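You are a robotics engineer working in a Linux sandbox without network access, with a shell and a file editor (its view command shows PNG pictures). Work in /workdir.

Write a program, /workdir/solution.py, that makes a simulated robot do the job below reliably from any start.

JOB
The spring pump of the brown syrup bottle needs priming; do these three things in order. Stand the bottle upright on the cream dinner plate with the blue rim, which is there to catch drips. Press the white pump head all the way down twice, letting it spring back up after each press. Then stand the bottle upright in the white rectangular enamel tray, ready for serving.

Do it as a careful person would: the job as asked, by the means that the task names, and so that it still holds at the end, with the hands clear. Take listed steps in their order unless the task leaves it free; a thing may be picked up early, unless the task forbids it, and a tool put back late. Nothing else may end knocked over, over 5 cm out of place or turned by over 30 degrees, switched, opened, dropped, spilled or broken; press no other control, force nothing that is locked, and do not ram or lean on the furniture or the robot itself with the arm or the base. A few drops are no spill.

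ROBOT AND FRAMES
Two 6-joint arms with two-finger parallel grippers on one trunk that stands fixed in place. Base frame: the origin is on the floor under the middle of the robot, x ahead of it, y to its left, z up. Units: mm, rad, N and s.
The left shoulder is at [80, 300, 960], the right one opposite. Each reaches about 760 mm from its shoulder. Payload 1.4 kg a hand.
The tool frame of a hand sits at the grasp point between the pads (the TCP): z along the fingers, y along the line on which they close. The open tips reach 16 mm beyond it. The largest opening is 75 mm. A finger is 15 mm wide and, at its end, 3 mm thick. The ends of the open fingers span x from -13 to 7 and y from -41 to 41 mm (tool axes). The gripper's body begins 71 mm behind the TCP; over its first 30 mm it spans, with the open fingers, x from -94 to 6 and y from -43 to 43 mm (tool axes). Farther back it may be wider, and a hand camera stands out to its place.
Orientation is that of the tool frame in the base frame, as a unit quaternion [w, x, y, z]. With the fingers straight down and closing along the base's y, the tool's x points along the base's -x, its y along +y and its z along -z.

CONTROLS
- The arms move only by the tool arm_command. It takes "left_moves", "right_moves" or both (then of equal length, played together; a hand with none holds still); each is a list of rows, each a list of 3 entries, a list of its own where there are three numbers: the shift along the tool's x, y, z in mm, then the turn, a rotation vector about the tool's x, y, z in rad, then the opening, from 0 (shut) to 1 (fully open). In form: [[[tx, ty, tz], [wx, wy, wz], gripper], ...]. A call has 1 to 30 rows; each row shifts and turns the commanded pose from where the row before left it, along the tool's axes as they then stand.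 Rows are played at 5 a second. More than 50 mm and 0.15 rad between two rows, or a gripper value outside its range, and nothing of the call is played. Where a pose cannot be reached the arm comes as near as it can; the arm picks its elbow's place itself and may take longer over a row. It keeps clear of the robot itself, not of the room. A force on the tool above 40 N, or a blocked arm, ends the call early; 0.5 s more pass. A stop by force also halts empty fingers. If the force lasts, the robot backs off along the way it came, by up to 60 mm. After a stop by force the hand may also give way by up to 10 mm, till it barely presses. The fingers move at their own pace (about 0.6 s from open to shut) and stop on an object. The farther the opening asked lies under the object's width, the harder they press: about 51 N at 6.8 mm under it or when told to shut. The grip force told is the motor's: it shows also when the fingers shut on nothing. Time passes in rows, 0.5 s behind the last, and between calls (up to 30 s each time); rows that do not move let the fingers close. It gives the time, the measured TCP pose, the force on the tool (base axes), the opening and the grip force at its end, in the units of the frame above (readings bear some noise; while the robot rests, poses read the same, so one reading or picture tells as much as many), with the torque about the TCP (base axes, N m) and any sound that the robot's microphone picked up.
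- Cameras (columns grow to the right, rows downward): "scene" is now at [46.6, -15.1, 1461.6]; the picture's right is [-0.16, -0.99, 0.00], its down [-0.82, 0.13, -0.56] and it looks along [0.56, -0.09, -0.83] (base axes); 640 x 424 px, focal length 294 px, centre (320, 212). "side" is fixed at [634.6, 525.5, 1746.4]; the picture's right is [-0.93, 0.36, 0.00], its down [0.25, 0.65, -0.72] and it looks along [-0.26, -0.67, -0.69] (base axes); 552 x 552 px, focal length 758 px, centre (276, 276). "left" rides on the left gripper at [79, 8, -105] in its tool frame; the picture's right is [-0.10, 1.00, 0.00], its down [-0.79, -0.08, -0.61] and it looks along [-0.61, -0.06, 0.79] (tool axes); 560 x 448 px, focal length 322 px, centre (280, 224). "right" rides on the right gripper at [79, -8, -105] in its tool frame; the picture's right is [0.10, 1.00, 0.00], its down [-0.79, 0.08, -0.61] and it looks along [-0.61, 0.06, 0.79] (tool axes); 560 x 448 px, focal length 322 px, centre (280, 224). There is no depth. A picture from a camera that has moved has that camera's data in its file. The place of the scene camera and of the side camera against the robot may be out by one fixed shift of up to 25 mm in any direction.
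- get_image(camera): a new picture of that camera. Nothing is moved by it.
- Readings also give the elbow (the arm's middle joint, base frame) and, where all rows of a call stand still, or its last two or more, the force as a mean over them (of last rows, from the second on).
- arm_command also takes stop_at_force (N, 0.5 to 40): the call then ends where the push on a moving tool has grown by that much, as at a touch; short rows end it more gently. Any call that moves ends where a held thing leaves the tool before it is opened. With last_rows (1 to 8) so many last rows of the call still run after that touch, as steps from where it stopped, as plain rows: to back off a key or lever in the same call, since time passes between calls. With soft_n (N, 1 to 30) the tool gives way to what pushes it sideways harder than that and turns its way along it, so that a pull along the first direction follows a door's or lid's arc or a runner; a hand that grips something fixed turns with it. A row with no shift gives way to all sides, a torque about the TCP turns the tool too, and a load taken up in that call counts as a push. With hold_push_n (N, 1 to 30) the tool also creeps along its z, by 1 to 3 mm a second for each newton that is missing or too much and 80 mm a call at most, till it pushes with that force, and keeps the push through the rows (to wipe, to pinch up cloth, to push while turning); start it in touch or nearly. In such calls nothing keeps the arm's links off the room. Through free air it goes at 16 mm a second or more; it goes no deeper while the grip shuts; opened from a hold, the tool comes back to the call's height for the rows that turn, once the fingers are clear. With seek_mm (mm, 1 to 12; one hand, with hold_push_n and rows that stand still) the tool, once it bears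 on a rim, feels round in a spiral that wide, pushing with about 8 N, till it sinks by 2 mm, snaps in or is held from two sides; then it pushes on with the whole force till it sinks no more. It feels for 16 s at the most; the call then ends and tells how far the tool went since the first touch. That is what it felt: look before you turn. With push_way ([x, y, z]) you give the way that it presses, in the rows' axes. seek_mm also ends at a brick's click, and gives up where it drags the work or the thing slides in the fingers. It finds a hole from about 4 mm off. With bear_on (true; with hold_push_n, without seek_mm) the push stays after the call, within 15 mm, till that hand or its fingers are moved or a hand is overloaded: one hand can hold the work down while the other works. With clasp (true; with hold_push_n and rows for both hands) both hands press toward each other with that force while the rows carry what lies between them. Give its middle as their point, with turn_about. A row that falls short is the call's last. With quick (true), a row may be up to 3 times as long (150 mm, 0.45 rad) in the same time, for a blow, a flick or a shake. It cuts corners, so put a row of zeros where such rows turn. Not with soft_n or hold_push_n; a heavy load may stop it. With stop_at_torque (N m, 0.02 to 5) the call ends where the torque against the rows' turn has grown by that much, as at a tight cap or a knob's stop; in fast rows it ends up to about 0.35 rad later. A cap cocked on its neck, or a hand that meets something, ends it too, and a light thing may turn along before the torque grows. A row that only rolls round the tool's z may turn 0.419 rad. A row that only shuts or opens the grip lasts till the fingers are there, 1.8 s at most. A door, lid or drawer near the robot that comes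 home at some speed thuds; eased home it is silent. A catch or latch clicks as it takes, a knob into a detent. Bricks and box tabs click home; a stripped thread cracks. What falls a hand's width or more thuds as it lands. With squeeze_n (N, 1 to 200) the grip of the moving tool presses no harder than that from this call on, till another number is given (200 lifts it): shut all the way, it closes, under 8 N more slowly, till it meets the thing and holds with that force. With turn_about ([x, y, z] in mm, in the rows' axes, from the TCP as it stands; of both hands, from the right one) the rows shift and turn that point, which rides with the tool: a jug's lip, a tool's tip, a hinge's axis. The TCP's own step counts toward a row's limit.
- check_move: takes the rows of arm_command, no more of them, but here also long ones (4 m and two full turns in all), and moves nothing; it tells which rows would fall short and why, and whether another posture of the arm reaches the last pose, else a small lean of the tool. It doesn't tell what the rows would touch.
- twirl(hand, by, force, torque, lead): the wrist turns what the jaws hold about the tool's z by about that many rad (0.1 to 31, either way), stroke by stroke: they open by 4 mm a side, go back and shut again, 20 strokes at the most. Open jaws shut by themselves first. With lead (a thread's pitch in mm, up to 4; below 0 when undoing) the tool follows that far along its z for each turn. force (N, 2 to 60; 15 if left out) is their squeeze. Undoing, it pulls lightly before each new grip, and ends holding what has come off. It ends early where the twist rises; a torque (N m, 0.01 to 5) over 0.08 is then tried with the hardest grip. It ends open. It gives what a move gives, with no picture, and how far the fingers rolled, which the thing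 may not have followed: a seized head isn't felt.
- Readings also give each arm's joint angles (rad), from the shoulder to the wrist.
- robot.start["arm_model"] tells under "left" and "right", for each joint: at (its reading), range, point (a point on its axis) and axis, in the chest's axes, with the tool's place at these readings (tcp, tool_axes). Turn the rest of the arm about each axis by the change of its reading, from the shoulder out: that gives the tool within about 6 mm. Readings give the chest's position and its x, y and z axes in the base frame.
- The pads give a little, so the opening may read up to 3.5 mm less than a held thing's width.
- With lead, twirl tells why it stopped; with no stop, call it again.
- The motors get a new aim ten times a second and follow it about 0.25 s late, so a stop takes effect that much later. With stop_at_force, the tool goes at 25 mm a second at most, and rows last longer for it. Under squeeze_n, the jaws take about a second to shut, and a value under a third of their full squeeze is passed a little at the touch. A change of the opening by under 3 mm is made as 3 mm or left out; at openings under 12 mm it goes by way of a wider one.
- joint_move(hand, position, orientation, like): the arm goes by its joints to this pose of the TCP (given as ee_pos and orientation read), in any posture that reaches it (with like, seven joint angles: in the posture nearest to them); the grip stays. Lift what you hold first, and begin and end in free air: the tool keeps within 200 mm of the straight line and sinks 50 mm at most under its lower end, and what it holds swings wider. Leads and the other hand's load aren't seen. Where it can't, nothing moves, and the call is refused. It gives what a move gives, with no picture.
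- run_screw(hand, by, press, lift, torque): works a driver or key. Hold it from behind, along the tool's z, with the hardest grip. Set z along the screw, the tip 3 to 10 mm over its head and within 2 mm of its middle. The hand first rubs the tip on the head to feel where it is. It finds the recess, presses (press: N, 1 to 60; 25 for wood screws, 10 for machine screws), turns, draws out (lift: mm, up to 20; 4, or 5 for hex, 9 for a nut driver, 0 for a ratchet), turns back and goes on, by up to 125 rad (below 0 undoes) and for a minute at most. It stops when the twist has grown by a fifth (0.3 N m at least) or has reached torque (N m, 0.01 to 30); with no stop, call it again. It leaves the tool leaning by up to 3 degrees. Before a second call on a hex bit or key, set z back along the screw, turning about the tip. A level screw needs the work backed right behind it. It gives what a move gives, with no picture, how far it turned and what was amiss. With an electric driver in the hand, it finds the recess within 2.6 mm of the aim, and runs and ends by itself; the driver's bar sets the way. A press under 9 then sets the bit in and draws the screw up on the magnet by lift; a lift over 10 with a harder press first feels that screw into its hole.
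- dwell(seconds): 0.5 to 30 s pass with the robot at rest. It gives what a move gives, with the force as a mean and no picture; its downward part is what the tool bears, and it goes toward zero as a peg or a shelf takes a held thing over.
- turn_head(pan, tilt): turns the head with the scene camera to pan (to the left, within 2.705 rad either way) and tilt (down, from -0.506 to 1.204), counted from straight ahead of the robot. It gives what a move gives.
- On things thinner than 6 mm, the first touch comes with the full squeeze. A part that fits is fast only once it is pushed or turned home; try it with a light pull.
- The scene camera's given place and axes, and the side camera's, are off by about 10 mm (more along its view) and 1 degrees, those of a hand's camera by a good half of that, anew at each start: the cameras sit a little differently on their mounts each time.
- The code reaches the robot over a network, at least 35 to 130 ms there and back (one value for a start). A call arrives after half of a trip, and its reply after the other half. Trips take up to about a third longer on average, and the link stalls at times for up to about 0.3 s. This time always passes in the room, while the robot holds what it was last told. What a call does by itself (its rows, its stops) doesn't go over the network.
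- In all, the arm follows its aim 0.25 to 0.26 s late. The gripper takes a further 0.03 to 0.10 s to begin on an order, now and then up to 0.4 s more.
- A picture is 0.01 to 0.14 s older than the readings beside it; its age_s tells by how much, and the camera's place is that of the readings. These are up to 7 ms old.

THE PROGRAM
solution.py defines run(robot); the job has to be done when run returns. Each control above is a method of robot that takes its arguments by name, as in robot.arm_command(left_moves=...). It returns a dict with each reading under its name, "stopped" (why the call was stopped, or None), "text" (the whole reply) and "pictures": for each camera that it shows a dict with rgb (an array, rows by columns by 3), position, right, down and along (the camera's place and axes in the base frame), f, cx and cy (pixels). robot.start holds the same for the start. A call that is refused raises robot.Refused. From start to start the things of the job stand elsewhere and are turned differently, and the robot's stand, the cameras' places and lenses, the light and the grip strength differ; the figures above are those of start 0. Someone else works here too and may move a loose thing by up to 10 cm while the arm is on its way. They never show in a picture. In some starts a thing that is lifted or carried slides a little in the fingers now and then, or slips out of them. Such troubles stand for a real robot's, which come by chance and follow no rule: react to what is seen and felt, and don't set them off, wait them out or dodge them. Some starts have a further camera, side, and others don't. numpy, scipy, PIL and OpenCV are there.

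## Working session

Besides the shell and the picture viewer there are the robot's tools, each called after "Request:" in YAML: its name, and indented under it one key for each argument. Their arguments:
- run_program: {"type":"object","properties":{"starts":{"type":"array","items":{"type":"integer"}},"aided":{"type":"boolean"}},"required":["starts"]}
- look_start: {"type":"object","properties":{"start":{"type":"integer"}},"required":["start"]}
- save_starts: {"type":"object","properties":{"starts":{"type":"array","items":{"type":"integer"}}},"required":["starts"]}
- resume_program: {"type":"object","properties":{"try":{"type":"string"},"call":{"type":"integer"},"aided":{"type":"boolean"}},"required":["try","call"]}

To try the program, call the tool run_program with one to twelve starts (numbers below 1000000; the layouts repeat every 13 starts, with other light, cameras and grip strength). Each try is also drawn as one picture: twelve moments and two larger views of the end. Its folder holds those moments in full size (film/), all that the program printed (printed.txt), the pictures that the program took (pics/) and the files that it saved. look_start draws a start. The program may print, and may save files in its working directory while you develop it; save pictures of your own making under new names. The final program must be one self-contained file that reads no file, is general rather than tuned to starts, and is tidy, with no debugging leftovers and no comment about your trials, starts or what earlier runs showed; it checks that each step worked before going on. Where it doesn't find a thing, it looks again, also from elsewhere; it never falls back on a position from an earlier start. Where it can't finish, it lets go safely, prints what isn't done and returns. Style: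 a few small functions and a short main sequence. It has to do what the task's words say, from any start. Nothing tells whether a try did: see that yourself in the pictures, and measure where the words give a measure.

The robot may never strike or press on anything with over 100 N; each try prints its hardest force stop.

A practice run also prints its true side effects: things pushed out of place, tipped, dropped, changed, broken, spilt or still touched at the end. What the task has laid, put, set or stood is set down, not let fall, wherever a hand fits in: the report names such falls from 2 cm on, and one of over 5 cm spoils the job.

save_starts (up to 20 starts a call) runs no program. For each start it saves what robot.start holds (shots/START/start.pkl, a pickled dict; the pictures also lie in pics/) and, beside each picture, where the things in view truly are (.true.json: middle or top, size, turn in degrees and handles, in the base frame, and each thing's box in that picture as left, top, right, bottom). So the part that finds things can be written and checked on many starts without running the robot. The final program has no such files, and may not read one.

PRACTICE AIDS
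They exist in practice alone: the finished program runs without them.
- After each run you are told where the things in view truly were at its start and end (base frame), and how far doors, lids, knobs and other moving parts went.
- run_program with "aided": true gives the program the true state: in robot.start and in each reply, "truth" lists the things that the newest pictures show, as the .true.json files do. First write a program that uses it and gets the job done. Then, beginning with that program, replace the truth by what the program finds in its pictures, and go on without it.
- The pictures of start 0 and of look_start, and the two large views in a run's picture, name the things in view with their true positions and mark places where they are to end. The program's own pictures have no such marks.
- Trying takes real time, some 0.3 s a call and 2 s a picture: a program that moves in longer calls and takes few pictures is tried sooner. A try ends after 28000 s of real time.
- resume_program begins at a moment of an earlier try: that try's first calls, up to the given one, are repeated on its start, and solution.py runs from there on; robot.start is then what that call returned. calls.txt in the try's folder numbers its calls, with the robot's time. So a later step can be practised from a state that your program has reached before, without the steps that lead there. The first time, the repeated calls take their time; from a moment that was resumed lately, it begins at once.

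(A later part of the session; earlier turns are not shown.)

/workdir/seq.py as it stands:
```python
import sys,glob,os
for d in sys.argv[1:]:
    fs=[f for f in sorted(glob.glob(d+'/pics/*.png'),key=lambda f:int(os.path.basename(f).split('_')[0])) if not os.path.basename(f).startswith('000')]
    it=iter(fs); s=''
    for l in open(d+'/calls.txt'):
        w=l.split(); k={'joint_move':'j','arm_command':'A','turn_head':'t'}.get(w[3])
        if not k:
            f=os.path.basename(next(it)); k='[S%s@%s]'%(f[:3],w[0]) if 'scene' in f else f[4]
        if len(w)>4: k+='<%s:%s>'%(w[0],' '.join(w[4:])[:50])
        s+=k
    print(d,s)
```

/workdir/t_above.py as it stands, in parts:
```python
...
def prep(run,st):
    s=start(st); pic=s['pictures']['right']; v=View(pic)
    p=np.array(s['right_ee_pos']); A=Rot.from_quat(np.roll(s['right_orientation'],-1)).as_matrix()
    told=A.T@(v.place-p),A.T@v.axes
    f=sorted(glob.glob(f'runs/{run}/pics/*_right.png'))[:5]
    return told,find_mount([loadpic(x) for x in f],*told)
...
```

View /workdir/m1.png

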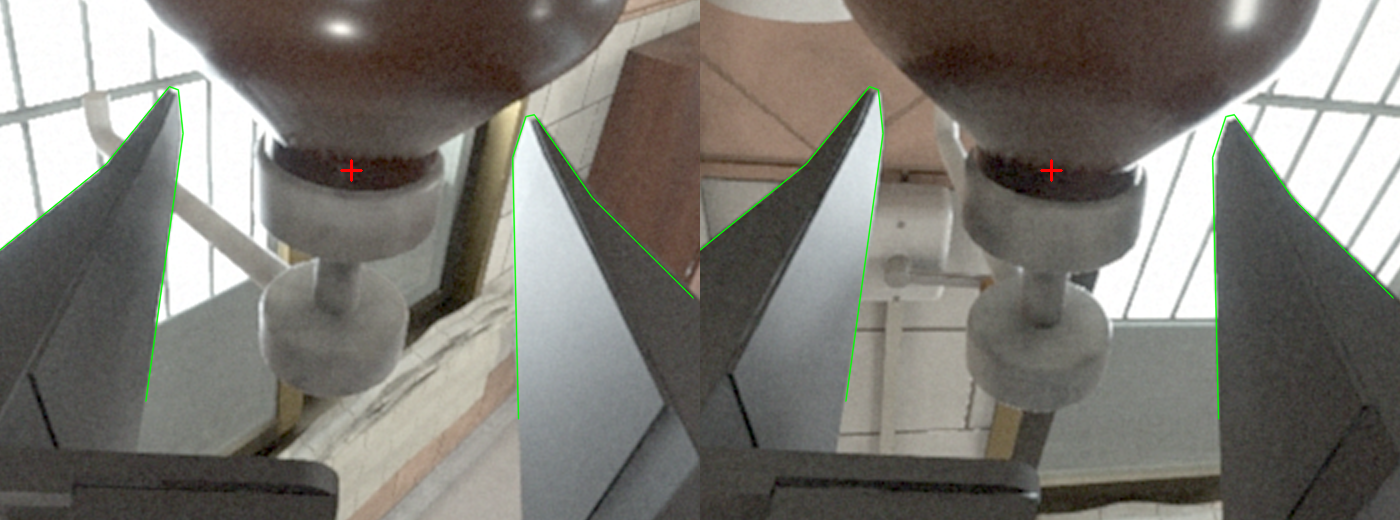

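Request:
run_program:
  starts: [193,194,195,196,197,198,199,200,201,202,203,204]

```text
start 193: the program ran to its end; ended at 246 s after 316 calls; force stops 0; side effects: none; picture: runs/038_start193/film.png
truly, at the start (base frame, mm): cocoa syrup bottle middle [541.0, -45.0, 977.0], turned 65.0 degrees; dirty plate middle [689.0, -293.0, 912.0], turned 30.0 degrees; syrup pump middle [562.0, -55.0, 1080.0], slid to -0.0 (shut 0.0, open 16.0); enamel tray middle [592.0, 277.0, 915.0], turned 9.0 degrees; right window cupboard door middle [508.0, -304.0, 504.0], turned to 0.0 degrees (shut 0.0, open 88.0)
truly, at the end (base frame, mm): cocoa syrup bottle middle [576.0, 270.0, 981.0], turned 128.0 degrees; dirty plate middle [689.0, -293.0, 912.0], turned 30.0 degrees; syrup pump middle [594.0, 284.0, 1084.0], slid to -0.0 (shut 0.0, open 16.0); enamel tray middle [592.0, 277.0, 915.0], turned 9.0 degrees
truly, parts that move: syrup pump slides from 0 (shut) to 16 (open) mm: -0 at the start, -0 to 16 on the way, -0 at the end; right window cupboard door turns from 0 (shut) to 88 (open) degrees: 0 at the start, 0 to 0 on the way, 0 at the end; top kitchen drawer slides from 0 (shut) to 432 (open) mm: 0 at the start, 0 to 0 on the way, 0 at the end
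Setback: the bottle may have been moved.
Setback: stopped (right hand): the arm was blocked (hand on something outside); the commanded pose is now the measured one.
The bottle is primed and stands in the tray.

start 194: the program ran to its end; ended at 204 s after 246 calls; force stops 0; side effects: none; picture: runs/038_start194/film.png
truly, at the start (base frame, mm): cocoa syrup bottle middle [662.0, 89.0, 977.0], turned 22.0 degrees; dirty plate middle [434.0, -157.0, 912.0], turned -75.0 degrees; syrup pump middle [670.0, 68.0, 1080.0], slid to -0.0 (shut 0.0, open 16.0); enamel tray middle [473.0, 210.0, 915.0], turned -72.0 degrees; dirty mug middle [771.0, -230.0, 948.0], turned 180.0 degrees; kitchen roll middle [830.0, -390.0, 1015.0], turned -90.0 degrees; tin of board oil middle [810.0, -50.0, 911.0], turned -90.0 degrees
truly, at the end (base frame, mm): cocoa syrup bottle middle [472.0, 215.0, 981.0], turned 78.0 degrees; dirty plate middle [434.0, -157.0, 912.0], turned -75.0 degrees; syrup pump middle [494.0, 210.0, 1084.0], slid to -0.0 (shut 0.0, open 16.0); enamel tray middle [473.0, 210.0, 915.0], turned -72.0 degrees
truly, parts that move: syrup pump slides from 0 (shut) to 16 (open) mm: -0 at the start, -0 to 16 on the way, -0 at the end
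Setback: the bottle may have been moved.
The bottle is primed and stands in the tray.

start 195: the program ran to its end; ended at 238 s after 303 calls; force stops 0; side effects: none; picture: runs/038_start195/film.png
truly, at the start (base frame, mm): cocoa syrup bottle middle [421.0, -81.0, 977.0], turned -73.0 degrees; dirty plate middle [505.0, -417.0, 912.0], turned 173.0 degrees; syrup pump middle [399.0, -88.0, 1080.0], slid to -0.0 (shut 0.0, open 16.0); enamel tray middle [496.0, 88.0, 915.0], turned -7.0 degrees
truly, at the end (base frame, mm): cocoa syrup bottle middle [493.0, 88.0, 981.0], turned 58.0 degrees; dirty plate middle [505.0, -417.0, 912.0], turned 173.0 degrees; syrup pump middle [512.0, 75.0, 1084.0], slid to -0.0 (shut 0.0, open 16.0); enamel tray middle [496.0, 88.0, 915.0], turned -7.0 degrees
truly, parts that move: syrup pump slides from 0 (shut) to 16 (open) mm: -0 at the start, -0 to 16 on the way, -0 at the end
Setback: the bottle has been moved.
The bottle is primed and stands in the tray.

start 196: the program ran to its end; ended at 278 s after 335 calls; force stops 0; side effects: none; picture: runs/038_start196/film.png
truly, at the start (base frame, mm): cocoa syrup bottle middle [504.0, -47.0, 977.0], turned -62.0 degrees; dirty plate middle [584.0, -318.0, 912.0], turned 125.0 degrees; syrup pump middle [484.0, -58.0, 1080.0], slid to -0.0 (shut 0.0, open 16.0); enamel tray middle [496.0, 313.0, 915.0], turned -51.0 degrees; left window cupboard door middle [408.0, 239.0, 503.0], turned to 0.0 degrees (shut 0.0, open 100.0); right window cupboard door middle [408.0, -204.0, 504.0], turned to 0.0 degrees (shut 0.0, open 88.0)
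truly, at the end (base frame, mm): cocoa syrup bottle middle [496.0, 310.0, 981.0], turned 130.0 degrees; dirty plate middle [584.0, -318.0, 912.0], turned 125.0 degrees; syrup pump middle [513.0, 325.0, 1084.0], slid to -0.0 (shut 0.0, open 16.0); enamel tray middle [496.0, 313.0, 915.0], turned -51.0 degrees
truly, parts that move: syrup pump slides from 0 (shut) to 16 (open) mm: -0 at the start, -0 to 16 on the way, -0 at the end; left window cupboard door turns from 0 (shut) to 100 (open) degrees: 0 at the start, 0 to 0 on the way, 0 at the end; right window cupboard door turns from 0 (shut) to 88 (open) degrees: 0 at the start, 0 to 0 on the way, 0 at the end
The bottle is primed and stands in the tray.

start 197: the program ran to its end; ended at 313 s after 372 calls; force stops 0; side effects: none; picture: runs/038_start197/film.png
truly, at the start (base frame, mm): cocoa syrup bottle middle [501.0, 35.0, 977.0], turned 20.0 degrees; dirty plate middle [606.0, -176.0, 912.0], turned 163.0 degrees; syrup pump middle [509.0, 13.0, 1080.0], slid to -0.0 (shut 0.0, open 16.0); enamel tray middle [494.0, 437.0, 915.0], turned -83.0 degrees; right window cupboard door middle [408.0, -304.0, 504.0], turned to 0.0 degrees (shut 0.0, open 88.0); left window cupboard door middle [408.0, 139.0, 503.0], turned to 0.0 degrees (shut 0.0, open 100.0); top kitchen drawer middle [610.0, 573.0, 752.0], slid to 0.0 (shut 0.0, open 432.0)
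truly, at the end (base frame, mm): cocoa syrup bottle middle [494.0, 431.0, 981.0], turned 148.0 degrees; dirty plate middle [606.0, -176.0, 912.0], turned 163.0 degrees; syrup pump middle [506.0, 450.0, 1084.0], slid to -0.0 (shut 0.0, open 16.0); enamel tray middle [494.0, 437.0, 915.0], turned -83.0 degrees
truly, parts that move: syrup pump slides from 0 (shut) to 16 (open) mm: -0 at the start, -0 to 16 on the way, -0 at the end; right window cupboard door turns from 0 (shut) to 88 (open) degrees: 0 at the start, 0 to 0 on the way, 0 at the end; left window cupboard door turns from 0 (shut) to 100 (open) degrees: 0 at the start, 0 to 0 on the way, 0 at the end; top kitchen drawer slides from 0 (shut) to 432 (open) mm: 0 at the start, 0 to 0 on the way, 0 at the end
Setback: the hand's camera does not make out the bottle.
The bottle is primed and stands in the tray.

start 198: the program ran to its end; ended at 184 s after 239 calls; force stops 0; side effects: none; picture: runs/038_start198/film.png
truly, at the start (base frame, mm): cocoa syrup bottle middle [485.0, 40.0, 977.0], turned -147.0 degrees; dirty plate middle [600.0, -278.0, 912.0], turned 91.0 degrees; syrup pump middle [473.0, 59.0, 1080.0], slid to -0.0 (shut 0.0, open 16.0); enamel tray middle [473.0, 305.0, 915.0], turned -72.0 degrees; right window cupboard door middle [408.0, -304.0, 504.0], turned to 0.0 degrees (shut 0.0, open 88.0); left window cupboard door middle [408.0, 139.0, 503.0], turned to 0.0 degrees (shut 0.0, open 100.0)
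truly, at the end (base frame, mm): cocoa syrup bottle middle [495.0, 267.0, 981.0], turned -128.0 degrees; dirty plate middle [600.0, -278.0, 912.0], turned 91.0 degrees; syrup pump middle [477.0, 281.0, 1084.0], slid to -0.0 (shut 0.0, open 16.0); enamel tray middle [473.0, 305.0, 915.0], turned -72.0 degrees
truly, parts that move: syrup pump slides from 0 (shut) to 16 (open) mm: -0 at the start, -0 to 16 on the way, -0 at the end; right window cupboard door turns from 0 (shut) to 88 (open) degrees: 0 at the start, 0 to 0 on the way, 0 at the end; left window cupboard door turns from 0 (shut) to 100 (open) degrees: 0 at the start, 0 to 0 on the way, 0 at the end; shutter crank turns from 0 (shut) to 3600 (open) degrees: 2614.7 at the start, 2614.7 to 2614.7 on the way, 2614.7 at the end; top kitchen drawer slides from 0 (shut) to 432 (open) mm: 0 at the start, 0 to 0 on the way, 0 at the end
The bottle is primed and stands in the tray.

start 199: the program ran to its end; ended at 198 s after 232 calls; force stops 0; side effects: none; picture: runs/038_start199/film.png
truly, at the start (base frame, mm): cocoa syrup bottle middle [608.0, -24.0, 977.0], turned 89.0 degrees; dirty plate middle [473.0, -305.0, 912.0], turned 95.0 degrees; syrup pump middle [631.0, -24.0, 1080.0], slid to -0.0 (shut 0.0, open 16.0); enamel tray middle [459.0, 285.0, 915.0], turned 43.0 degrees; top kitchen drawer middle [560.0, 523.0, 752.0], slid to 0.0 (shut 0.0, open 432.0)
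truly, at the end (base frame, mm): cocoa syrup bottle middle [445.0, 272.0, 981.0], turned 93.0 degrees; dirty plate middle [473.0, -305.0, 912.0], turned 95.0 degrees; syrup pump middle [468.0, 273.0, 1084.0], slid to -0.0 (shut 0.0, open 16.0); enamel tray middle [459.0, 285.0, 915.0], turned 43.0 degrees
truly, parts that move: syrup pump slides from 0 (shut) to 16 (open) mm: -0 at the start, -0 to 16 on the way, -0 at the end; top kitchen drawer slides from 0 (shut) to 432 (open) mm: 0 at the start, 0 to 0 on the way, 0 at the end
The bottle is primed and stands in the tray.

start 200: the program ran to its end; ended at 358 s after 447 calls; force stops 0; side effects: none; picture: runs/038_start200/film.png
truly, at the start (base frame, mm): cocoa syrup bottle middle [638.0, 77.0, 977.0], turned 152.0 degrees; dirty plate middle [517.0, -259.0, 912.0], turned 86.0 degrees; syrup pump middle [649.0, 97.0, 1080.0], slid to -0.0 (shut 0.0, open 16.0); enamel tray middle [496.0, 319.0, 915.0], turned -134.0 degrees; right window cupboard door middle [408.0, -254.0, 504.0], turned to 0.0 degrees (shut 0.0, open 88.0); top kitchen drawer middle [610.0, 623.0, 752.0], slid to 0.0 (shut 0.0, open 432.0); left window cupboard door middle [408.0, 189.0, 503.0], turned to 0.0 degrees (shut 0.0, open 100.0)
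truly, at the end (base frame, mm): cocoa syrup bottle middle [499.0, 322.0, 981.0], turned 140.0 degrees; dirty plate middle [517.0, -259.0, 912.0], turned 86.0 degrees; syrup pump middle [514.0, 339.0, 1084.0], slid to -0.0 (shut 0.0, open 16.0); enamel tray middle [496.0, 319.0, 915.0], turned -134.0 degrees
truly, parts that move: syrup pump slides from 0 (shut) to 16 (open) mm: -0 at the start, -0 to 16 on the way, -0 at the end; right window cupboard door turns from 0 (shut) to 88 (open) degrees: 0 at the start, 0 to 0 on the way, 0 at the end; top kitchen drawer slides from 0 (shut) to 432 (open) mm: 0 at the start, 0 to 0 on the way, 0 at the end; left window cupboard door turns from 0 (shut) to 100 (open) degrees: 0 at the start, 0 to 0 on the way, 0 at the end
Setback: stopped (right hand): the arm was blocked (hand on something outside); the commanded pose is now the measured one.
Setback: stopped (left hand): the held thing left the tool; the commanded pose is now the measured one.
The bottle is primed and stands in the tray.

start 201: the program ran to its end; ended at 182 s after 216 calls; force stops 0; side effects: none; picture: runs/038_start201/film.png
truly, at the start (base frame, mm): cocoa syrup bottle middle [632.0, -68.0, 977.0], turned -88.0 degrees; dirty plate middle [561.0, -295.0, 912.0], turned -92.0 degrees; syrup pump middle [609.0, -69.0, 1080.0], slid to -0.0 (shut 0.0, open 16.0); enamel tray middle [527.0, 213.0, 915.0], turned -103.0 degrees; top kitchen drawer middle [610.0, 473.0, 752.0], slid to 0.0 (shut 0.0, open 432.0); right window cupboard door middle [408.0, -404.0, 504.0], turned to 0.0 degrees (shut 0.0, open 88.0)
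truly, at the end (base frame, mm): cocoa syrup bottle middle [528.0, 179.0, 981.0], turned -108.0 degrees; dirty plate middle [561.0, -295.0, 912.0], turned -92.0 degrees; syrup pump middle [507.0, 186.0, 1084.0], slid to -0.0 (shut 0.0, open 16.0); enamel tray middle [527.0, 213.0, 915.0], turned -103.0 degrees
truly, parts that move: syrup pump slides from 0 (shut) to 16 (open) mm: -0 at the start, -0 to 16 on the way, -0 at the end; top kitchen drawer slides from 0 (shut) to 432 (open) mm: 0 at the start, 0 to 0 on the way, 0 at the end; right window cupboard door turns from 0 (shut) to 88 (open) degrees: 0 at the start, 0 to 0 on the way, 0 at the end
The bottle is primed and stands in the tray.

start 202: the program ran to its end; ended at 270 s after 326 calls; force stops 0; side effects: none; picture: runs/038_start202/film.png
truly, at the start (base frame, mm): cocoa syrup bottle middle [463.0, -53.0, 977.0], turned 86.0 degrees; dirty plate middle [581.0, -341.0, 912.0], turned -166.0 degrees; syrup pump middle [486.0, -55.0, 1080.0], slid to -0.0 (shut 0.0, open 16.0); enamel tray middle [515.0, 361.0, 915.0], turned -119.0 degrees; right window cupboard door middle [408.0, -304.0, 504.0], turned to 0.0 degrees (shut 0.0, open 88.0); left window cupboard door middle [408.0, 139.0, 503.0], turned to 0.0 degrees (shut 0.0, open 100.0); top kitchen drawer middle [610.0, 573.0, 752.0], slid to 0.0 (shut 0.0, open 432.0)
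truly, at the end (base frame, mm): cocoa syrup bottle middle [515.0, 351.0, 981.0], turned 121.0 degrees; dirty plate middle [581.0, -341.0, 912.0], turned -167.0 degrees; syrup pump middle [535.0, 363.0, 1084.0], slid to -0.0 (shut 0.0, open 16.0); enamel tray middle [515.0, 361.0, 915.0], turned -119.0 degrees
truly, parts that move: syrup pump slides from 0 (shut) to 16 (open) mm: -0 at the start, -0 to 16 on the way, -0 at the end; right window cupboard door turns from 0 (shut) to 88 (open) degrees: 0 at the start, 0 to 0 on the way, 0 at the end; left window cupboard door turns from 0 (shut) to 100 (open) degrees: 0 at the start, 0 to 0 on the way, 0 at the end; top kitchen drawer slides from 0 (shut) to 432 (open) mm: 0 at the start, 0 to 0 on the way, 0 at the end
Setback: the bottle may have been moved.
The bottle is primed and stands in the tray.

start 203: the program ran to its end; ended at 271 s after 341 calls; force stops 0; side effects: none; picture: runs/038_start203/film.png
truly, at the start (base frame, mm): cocoa syrup bottle middle [413.0, -80.0, 977.0], turned -163.0 degrees; dirty plate middle [431.0, -315.0, 912.0], turned 98.0 degrees; syrup pump middle [406.0, -58.0, 1080.0], slid to -0.0 (shut 0.0, open 16.0); enamel tray middle [459.0, 268.0, 915.0], turned 115.0 degrees; white tub middle [672.0, 110.0, 925.0], turned -90.0 degrees
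truly, at the end (base frame, mm): cocoa syrup bottle middle [469.0, 258.0, 981.0], turned -125.0 degrees; dirty plate middle [431.0, -315.0, 912.0], turned 98.0 degrees; syrup pump middle [450.0, 271.0, 1084.0], slid to -0.0 (shut 0.0, open 16.0); enamel tray middle [457.0, 266.0, 915.0], turned 114.0 degrees
truly, parts that move: syrup pump slides from 0 (shut) to 16 (open) mm: -0 at the start, -0 to 16 on the way, -0 at the end
Setback: the bottle may have been moved.
Setback: the bottle's place is out of reach.
The bottle is primed and stands in the tray.

start 204: the program ran to its end; ended at 257 s after 325 calls; force stops 0; side effects: none; picture: runs/038_start204/film.png
truly, at the start (base frame, mm): cocoa syrup bottle middle [472.0, 55.0, 977.0], turned 19.0 degrees; dirty plate middle [467.0, -273.0, 912.0], turned -82.0 degrees; syrup pump middle [479.0, 33.0, 1080.0], slid to -0.0 (shut 0.0, open 16.0); enamel tray middle [502.0, 351.0, 915.0], turned -31.0 degrees; left window cupboard door middle [408.0, 189.0, 503.0], turned to 0.0 degrees (shut 0.0, open 100.0); right window cupboard door middle [408.0, -254.0, 504.0], turned to 0.0 degrees (shut 0.0, open 88.0)
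truly, at the end (base frame, mm): cocoa syrup bottle middle [494.0, 346.0, 981.0], turned 140.0 degrees; dirty plate middle [467.0, -273.0, 912.0], turned -82.0 degrees; syrup pump middle [508.0, 364.0, 1084.0], slid to -0.0 (shut 0.0, open 16.0); enamel tray middle [502.0, 351.0, 915.0], turned -31.0 degrees
truly, parts that move: syrup pump slides from 0 (shut) to 16 (open) mm: -0 at the start, -0 to 16 on the way, -0 at the end; left window cupboard door turns from 0 (shut) to 100 (open) degrees: 0 at the start, 0 to 0 on the way, 0 at the end; right window cupboard door turns from 0 (shut) to 88 (open) degrees: 0 at the start, 0 to 0 on the way, 0 at the end; top kitchen drawer slides from 0 (shut) to 432 (open) mm: 0 at the start, 0 to 0 on the way, 0 at the end
The bottle is primed and stands in the tray.
```

```bash
cd /workdir && cmp solution.py old/ctx8/solution_v5.py && echo same; ls runs | tail -26 | tr '\n' ' '; echo; python3 t_story.py runs/038_start*; python3 t_strokes.py m1.png runs/038_start*; for s in 193 200 203; do python3 seq.py runs/038_start$s; done
```

```text
same
035_start179 035_start180 036_start181 036_start182 036_start183 036_start184 036_start185 036_start186 036_start187 036_start188 036_start189 036_start190 036_start191 036_start192 038_start193 038_start194 038_start195 038_start196 038_start197 038_start198 038_start199 038_start200 038_start201 038_start202 038_start203 038_start204 
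038_start193 abort(moved 58); carry>plate; PRESSx2(off 13, nozzle -18); carry; carry>tray
038_start194 abort(moved 86); carry>plate; PRESSx2(off 14, nozzle -21); carry>tray
038_start195 abort(moved 62); carry; carry>plate; PRESSx2(off 8, nozzle -14); carry>tray
038_start196 carry; carry>plate; PRESSx2(off 11, nozzle -16); carry; carry>tray
038_start197 carry>plate; carry>plate; PRESSx1(off 9, nozzle -15); PRESSx1(off 12, nozzle -19); carry; carry>tray
038_start198 carry>plate; PRESSx2(off 21, nozzle -26); carry>tray
038_start199 carry>plate; PRESSx2(off 16, nozzle -23); carry>tray
038_start200 carry; carry>plate; PRESSx1(off 16, nozzle -23); carry>plate; PRESSx1(off 12, nozzle -19); carry; carry+CUT; carry>tray
038_start201 carry>plate; PRESSx2(off 16, nozzle -23); carry>tray
038_start202 abort(moved 62); carry>plate; PRESSx2(off 11, nozzle -18); carry; carry+slide>tray
038_start203 abort(moved 0); carry>plate; PRESSx2(off 24, nozzle -30); carry+slide+CUT>plate; carry>tray
038_start204 carry>plate; carry>plate; PRESSx2(off 17, nozzle -23); carry; carry>tray
runs/038_start193 [(12, 33), (12, 30)]
runs/038_start194 [(12, 29), (14, 24)]
runs/038_start195 [(12, 26), (13, 27)]
runs/038_start196 [(11, 28), (12, 29)]
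runs/038_start197 [(11, 36), (11, 32)]
runs/038_start198 [(13, 34), (13, 37)]
runs/038_start199 [(12, 34), (14, 34)]
runs/038_start200 [(14, 26), (12, 27)]
runs/038_start201 [(11, 29), (11, 30)]
runs/038_start202 [(12, 34), (13, 35)]
runs/038_start203 [(11, 25), (12, 27)]
runs/038_start204 [(12, 24), (10, 24)]
runs/038_start193 jjt[S004@4]rjrjjrjjjrjjrjjrjrjrjrjrjr[S034@31]jAAjjjjjj[S045@41]rjrjjrjjjrjjrjrjrjrjrjrjrAjjjjjjjjjjjjjjjjjjj[S097@87]jj[S100@90]jjjjjjjjjjjjAAjjjjjj[S124@111][S125@112]jjjrAjjrjjrjjrjrjrjrjrjrjrjrjrjrjrjrjjjjjjrjrjrjrjrjrjrjrjrjrjrjrjjAAjjjjjj[S208@188][S209@189]rjrjjrjjrjjrjjrjrAjjjjjjjjjjjjjjjjjjjjjj[S253@230]jjjjjjjjjjjjAAjjjjjj[S275@251]ljljjljjljjljjljlAjjjjjjjjjjjjjjjjjjjjjj[S319@292]jj[S322@295]jjjjjjjjjjjjAAjjjjjj[S344@316]
runs/038_start200 jjt[S004@4]ljljjljjljjljljlAjjjjjjjjjjjjjjjjjjjjjjj[S051@45]jj[S054@48]jj[S057@51]jjjjjjjjjjjjAAjjjjjj[S081@72]rjrjjrjjjrjrjrjrjrAjjjjjjjjjjjjjjjjj[S123@109]jjjjjjjjjjjAAjjjjjj[S146@129][S147@130]jjjrAjjjrjjrjjrjrjrjrjrjrjrjrjrjrjrjrjrjrjrjjAAjjjjjj[S206@184]rjrjjrjjjrjjrjjrjrAjjjjjjjjjjj[S239@215]jjjjjjjjjjjjAAjjjjjj[S262@236]jjjrAjjjrjjrjjrjrjrjrjrjrjrjrjrjrjrjrjjjjjjrjAAjjjjjj[S319@290][S320@291]jjjrjjjrjjrjrjrAjjjjjjjjjjjjjjjjjjj[S358@327]jj[S361@330]jjjjjjjjjjAAjjjjjj[S381@349]jjjljjljjljjljlAjjjjjjjjjjAAjjjjjj[S418@384]ljljjljjljjljlAjjjjjjjjjjjjjjjjjjjjj[S456@421]jj[S459@424]jj[S462@427]jjjjjjjjjjjAAjjjjjj[S482@447]
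runs/038_start203 jjt[S004@4]rjrjjrjjrjjrjrjrjr[S025@23]jAAjjjjjj[S036@33]rjrjjrjjrjjrjjrjrAjjjjjjjjjjjjjjjjjjj[S079@71]jj[S082@74]jjjjjjjjjjjAAjjjjjj[S105@94][S106@95]jjjrAjjrjjrjjrjrjrjrjrjrjrjrjrjrjrjrjrjjjjjjrjrjrjrjrjrjrjrjrjrjrjrjjjjjjrjAAjjjjj[S197@178][S198@179]jjjrjjrjjrjrjrAjjjjjjjjjjjjjjjjjjjjjjjrjjjjjjjjjjjjjjjjjjjjjjjjjjjjjjjjjjjjjjjjjAAjjjjjj[S295@268]rjrjjrjjrjjrjrjrjrAjjjjjjjjjjjjjjjjjjjjjjjjjjjjjj[S348@318]jj[S351@321]jjjjjjjjjjjAAjjjjjj[S372@341]
```

View /workdir/m1.png

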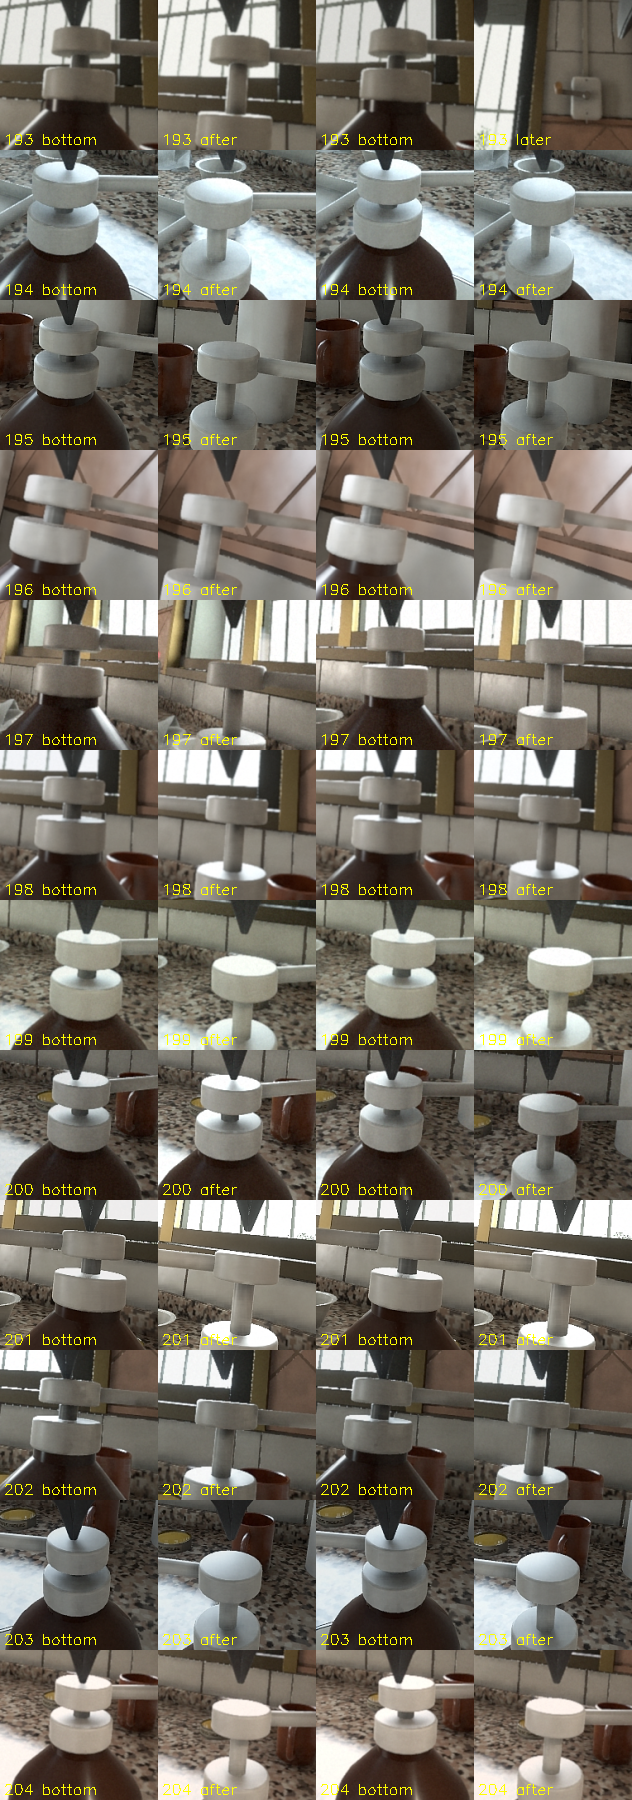

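```bash
cd /workdir && python3 t_sunk.py runs/038_start193 runs/038_start200 runs/038_start203; ls runs/038_start200/pics | grep png | tr '\n' ' '; echo; ls runs/038_start203/pics | grep png | tr '\n' ' '; echo; ls runs/038_start203/film runs/038_start200/film| tr '\n' ' '
```

```text
038_start193  | 0.1 1.0 0.7 1.3 0.6 (sup 0.45)  | 1.8 1.8 0.7 1.0 0.6 (sup 0.43)
038_start200  | 15.0 15.6 15.5 15.5 16.9 (sup 0.65)  | 10.1 12.7 14.3 14.6 14.5 (sup 0.66)
038_start203  | 8.4 10.8 14.5 15.2 15.1 (sup 0.67)  | 8.8 11.3 12.8 14.8 14.9 (sup 0.65)
000_left.png 000_right.png 000_scene.png 000_side.png 004_scene.png 005_left.png 007_left.png 011_left.png 014_left.png 018_left.png 020_left.png 022_left.png 051_scene.png 054_scene.png 057_scene.png 081_scene.png 082_right.png 084_right.png 088_right.png 092_right.png 095_right.png 097_right.png 099_right.png 101_right.png 123_scene.png 146_scene.png 147_scene.png 151_right.png 157_right.png 160_right.png 164_right.png 166_right.png 168_right.png 170_right.png 172_right.png 174_right.png 176_right.png 178_right.png 181_right.png 183_right.png 185_right.png 187_right.png 189_right.png 191_right.png 193_right.png 206_scene.png 207_right.png 209_right.png 212_right.png 217_right.png 220_right.png 223_right.png 225_right.png 239_scene.png 262_scene.png 266_right.png 272_right.png 275_right.png 278_right.png 280_right.png 282_right.png 284_right.png 286_right.png 288_right.png 290_right.png 292_right.png 295_right.png 297_right.png 299_right.png 301_right.png 308_right.png 319_scene.png 320_scene.png 324_right.png 328_right.png 331_right.png 333_right.png 336_right.png 358_scene.png 361_scene.png 381_scene.png 385_left.png 388_left.png 391_left.png 394_left.png 396_left.png 418_scene.png 419_left.png 421_left.png 424_left.png 427_left.png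 430_left.png 432_left.png 456_scene.png 459_scene.png 462_scene.png 482_scene.png 
000_left.png 000_right.png 000_scene.png 000_side.png 004_scene.png 005_right.png 007_right.png 011_right.png 014_right.png 018_right.png 020_right.png 022_right.png 024_right.png 025_scene.png 036_scene.png 037_right.png 039_right.png 043_right.png 046_right.png 050_right.png 053_right.png 055_right.png 079_scene.png 082_scene.png 105_scene.png 106_scene.png 110_right.png 115_right.png 118_right.png 122_right.png 124_right.png 126_right.png 128_right.png 130_right.png 132_right.png 135_right.png 137_right.png 139_right.png 141_right.png 143_right.png 145_right.png 148_right.png 155_right.png 158_right.png 160_right.png 162_right.png 164_right.png 166_right.png 168_right.png 170_right.png 173_right.png 175_right.png 177_right.png 179_right.png 187_right.png 197_scene.png 198_scene.png 202_right.png 206_right.png 209_right.png 211_right.png 213_right.png 241_right.png 295_scene.png 296_right.png 298_right.png 301_right.png 304_right.png 307_right.png 310_right.png 312_right.png 314_right.png 348_scene.png 351_scene.png 372_scene.png 
runs/038_start200/film: 00_0s.png 01_30s.png 02_51s.png 03_80s.png 04_104s.png 05_140s.png 06_185s.png 07_225s.png 08_272s.png 09_304s.png 10_337s.png 11_358s.png  runs/038_start203/film: 00_0s.png 01_19s.png 02_38s.png 03_59s.png 04_77s.png 05_93s.png 06_122s.png 07_141s.png 08_174s.png 09_211s.png 10_251s.png 11_271s.png 
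```

View /workdir/runs/038_start200/film.png

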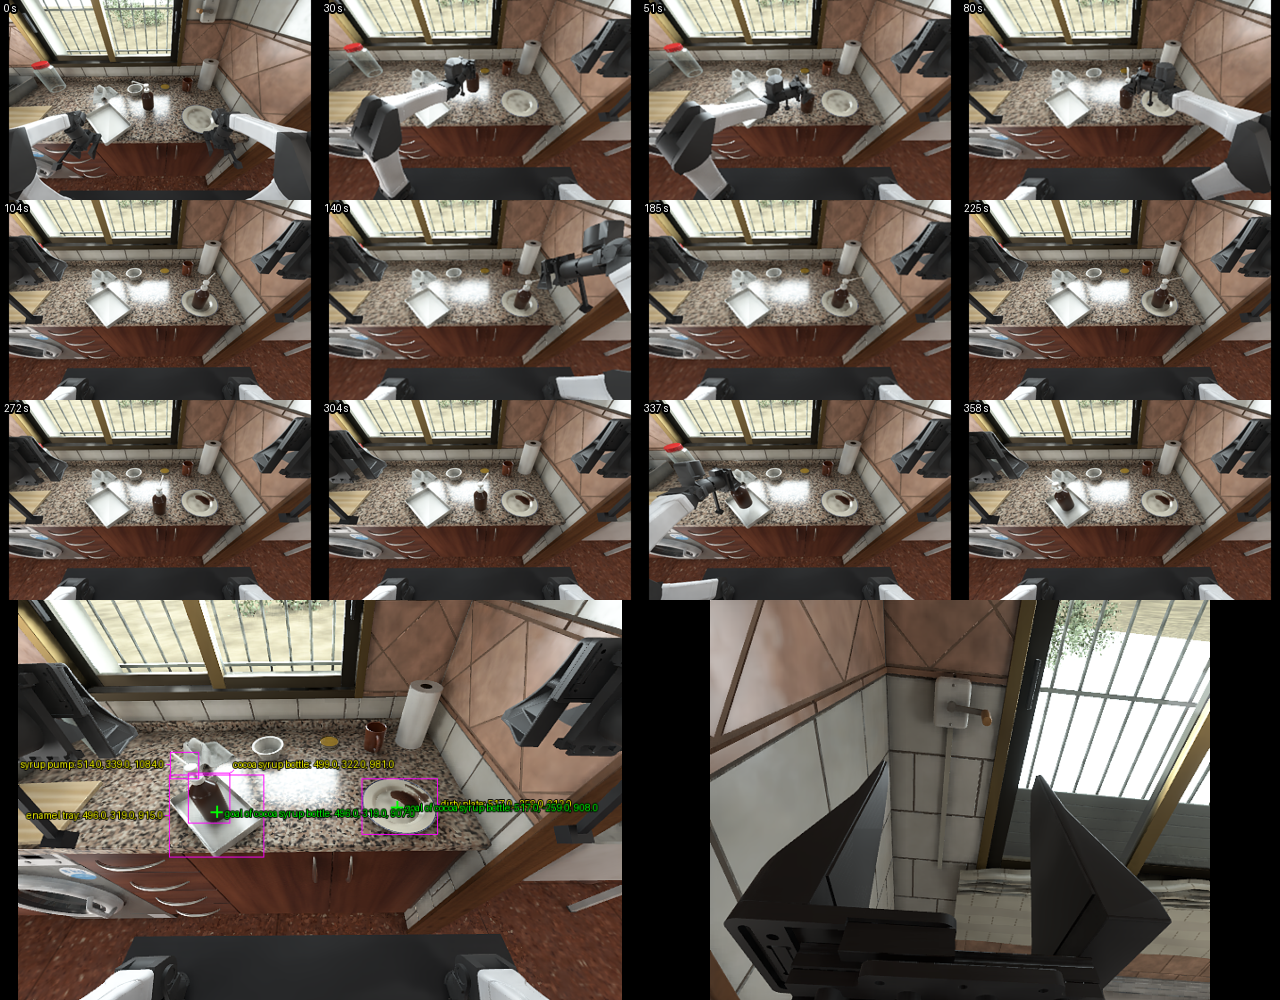

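View /workdir/runs/038_start203/film.png

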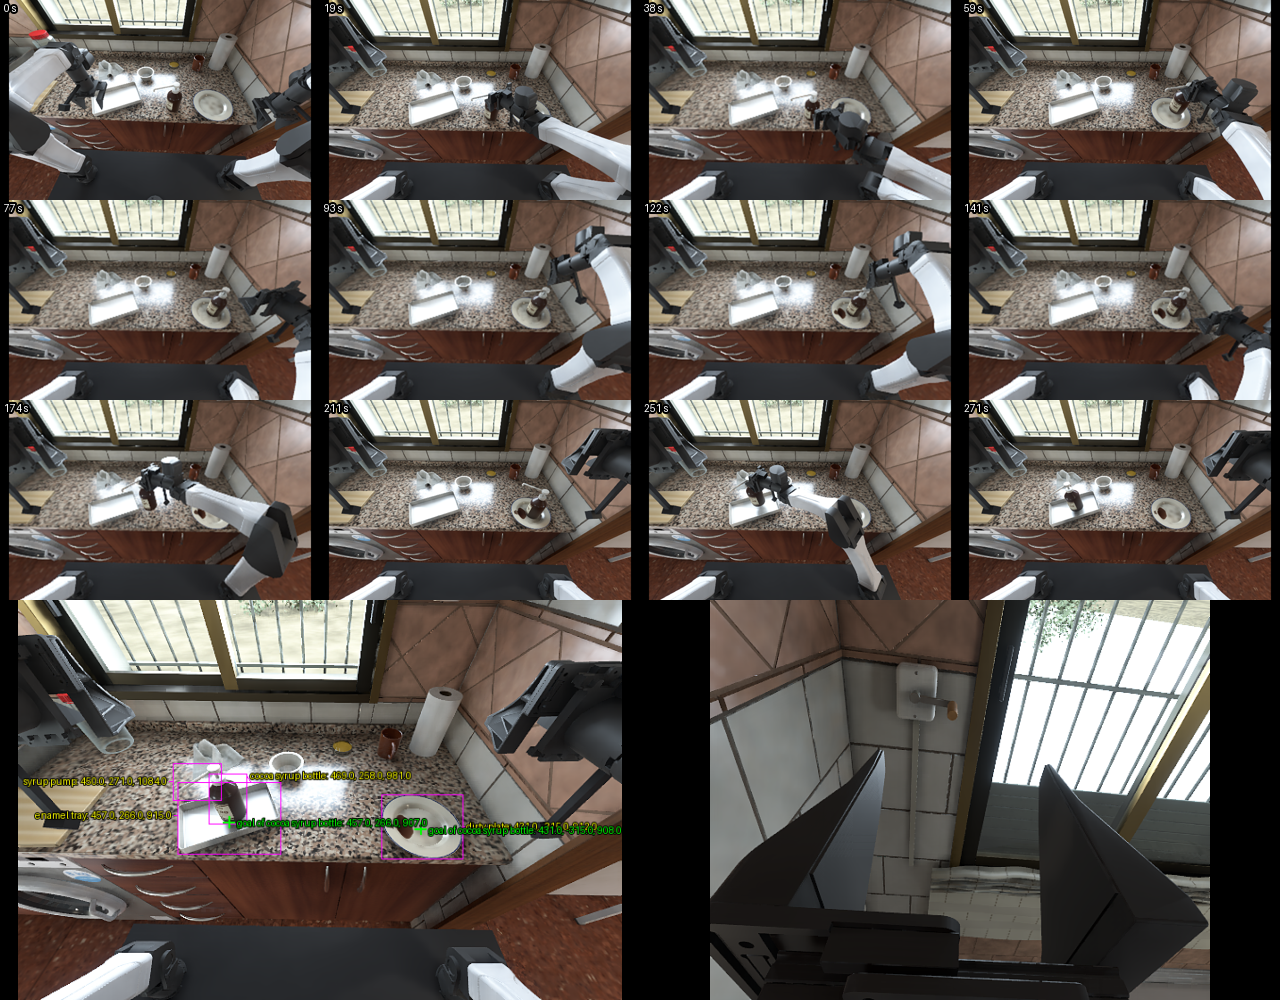

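```bash
cd /workdir && python3 - <<'E'
import cv2,numpy as np,glob,os
def after(run,n,k):
    fs=[f for f in sorted(glob.glob(f'runs/{run}/pics/*_right.png')) if int(os.path.basename(f)[:3])>n]
    return fs[k]
t=[]
for f in (after('038_start193',209,5),after('038_start200',206,5),after('038_start200',262,3)):
    im=cv2.imread(f)[::-1,::-1].copy(); im=(255*(im/255.)**0.75).astype(np.uint8)
    cv2.putText(im,f.split('start')[1].replace('/pics/',' '),(3,18),0,0.6,(0,255,255),2); t.append(cv2.resize(im,None,fx=.75,fy=.75))
h=max(i.shape[0] for i in t)
cv2.imwrite('m1.png',np.hstack([np.pad(i,((0,h-i.shape[0]),(0,0),(0,0))) for i in t]))
E
R="runs/035_start* runs/036_start* runs/038_start*"
for d in $R; do cmp -s $d/solution.py solution.py || echo differs $d; done; ls -d $R | wc -l
echo slides: $(python3 t_story.py $R | grep slide | cut -c10-12)
cat $(for d in $R; do echo $d/printed.txt; done) | sort | uniq -c
grep -l "left the tool" $(for d in $R; do echo $d/printed.txt; done); grep -l blocked $(for d in $R; do echo $d/printed.txt; done)
grep -nE "open\(|imwrite|imread|pickle|truth|DEV|np\.load|np\.save" solution.py; python3 -m py_compile solution.py && echo compiles
```

```text
36
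slides: 172 174 175 180 183 189 190 202 203
      1 Setback: stopped (left hand): the held thing left the tool; the commanded pose is now the measured one.
      3 Setback: stopped (right hand): the arm was blocked (hand on something outside); the commanded pose is now the measured one.
      2 Setback: stopped (right hand): the held thing left the tool; the commanded pose is now the measured one.
      5 Setback: the bottle has been moved.
      8 Setback: the bottle may have been moved.
      1 Setback: the bottle's place is out of reach.
      4 Setback: the hand's camera does not make out the bottle.
      2 Setback: the way is out of the right arm's reach.
     36 The bottle is primed and stands in the tray.
runs/036_start189/printed.txt
runs/038_start200/printed.txt
runs/036_start185/printed.txt
runs/038_start193/printed.txt
runs/038_start200/printed.txt
compiles
```

View /workdir/m1.png

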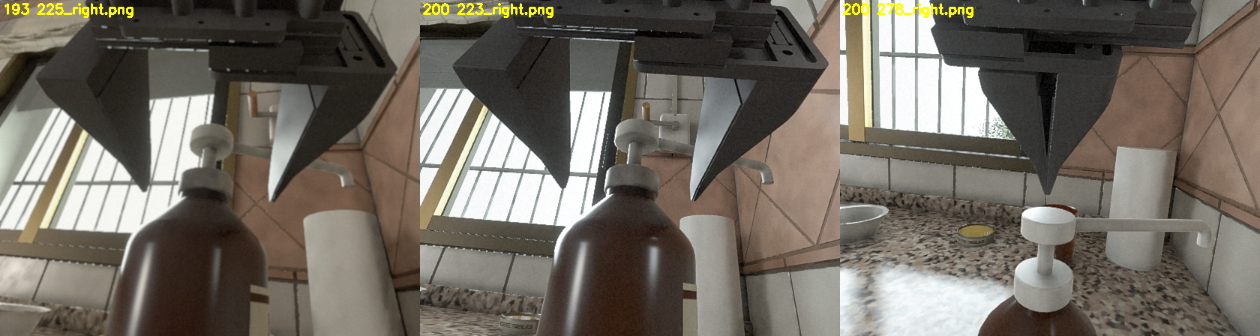

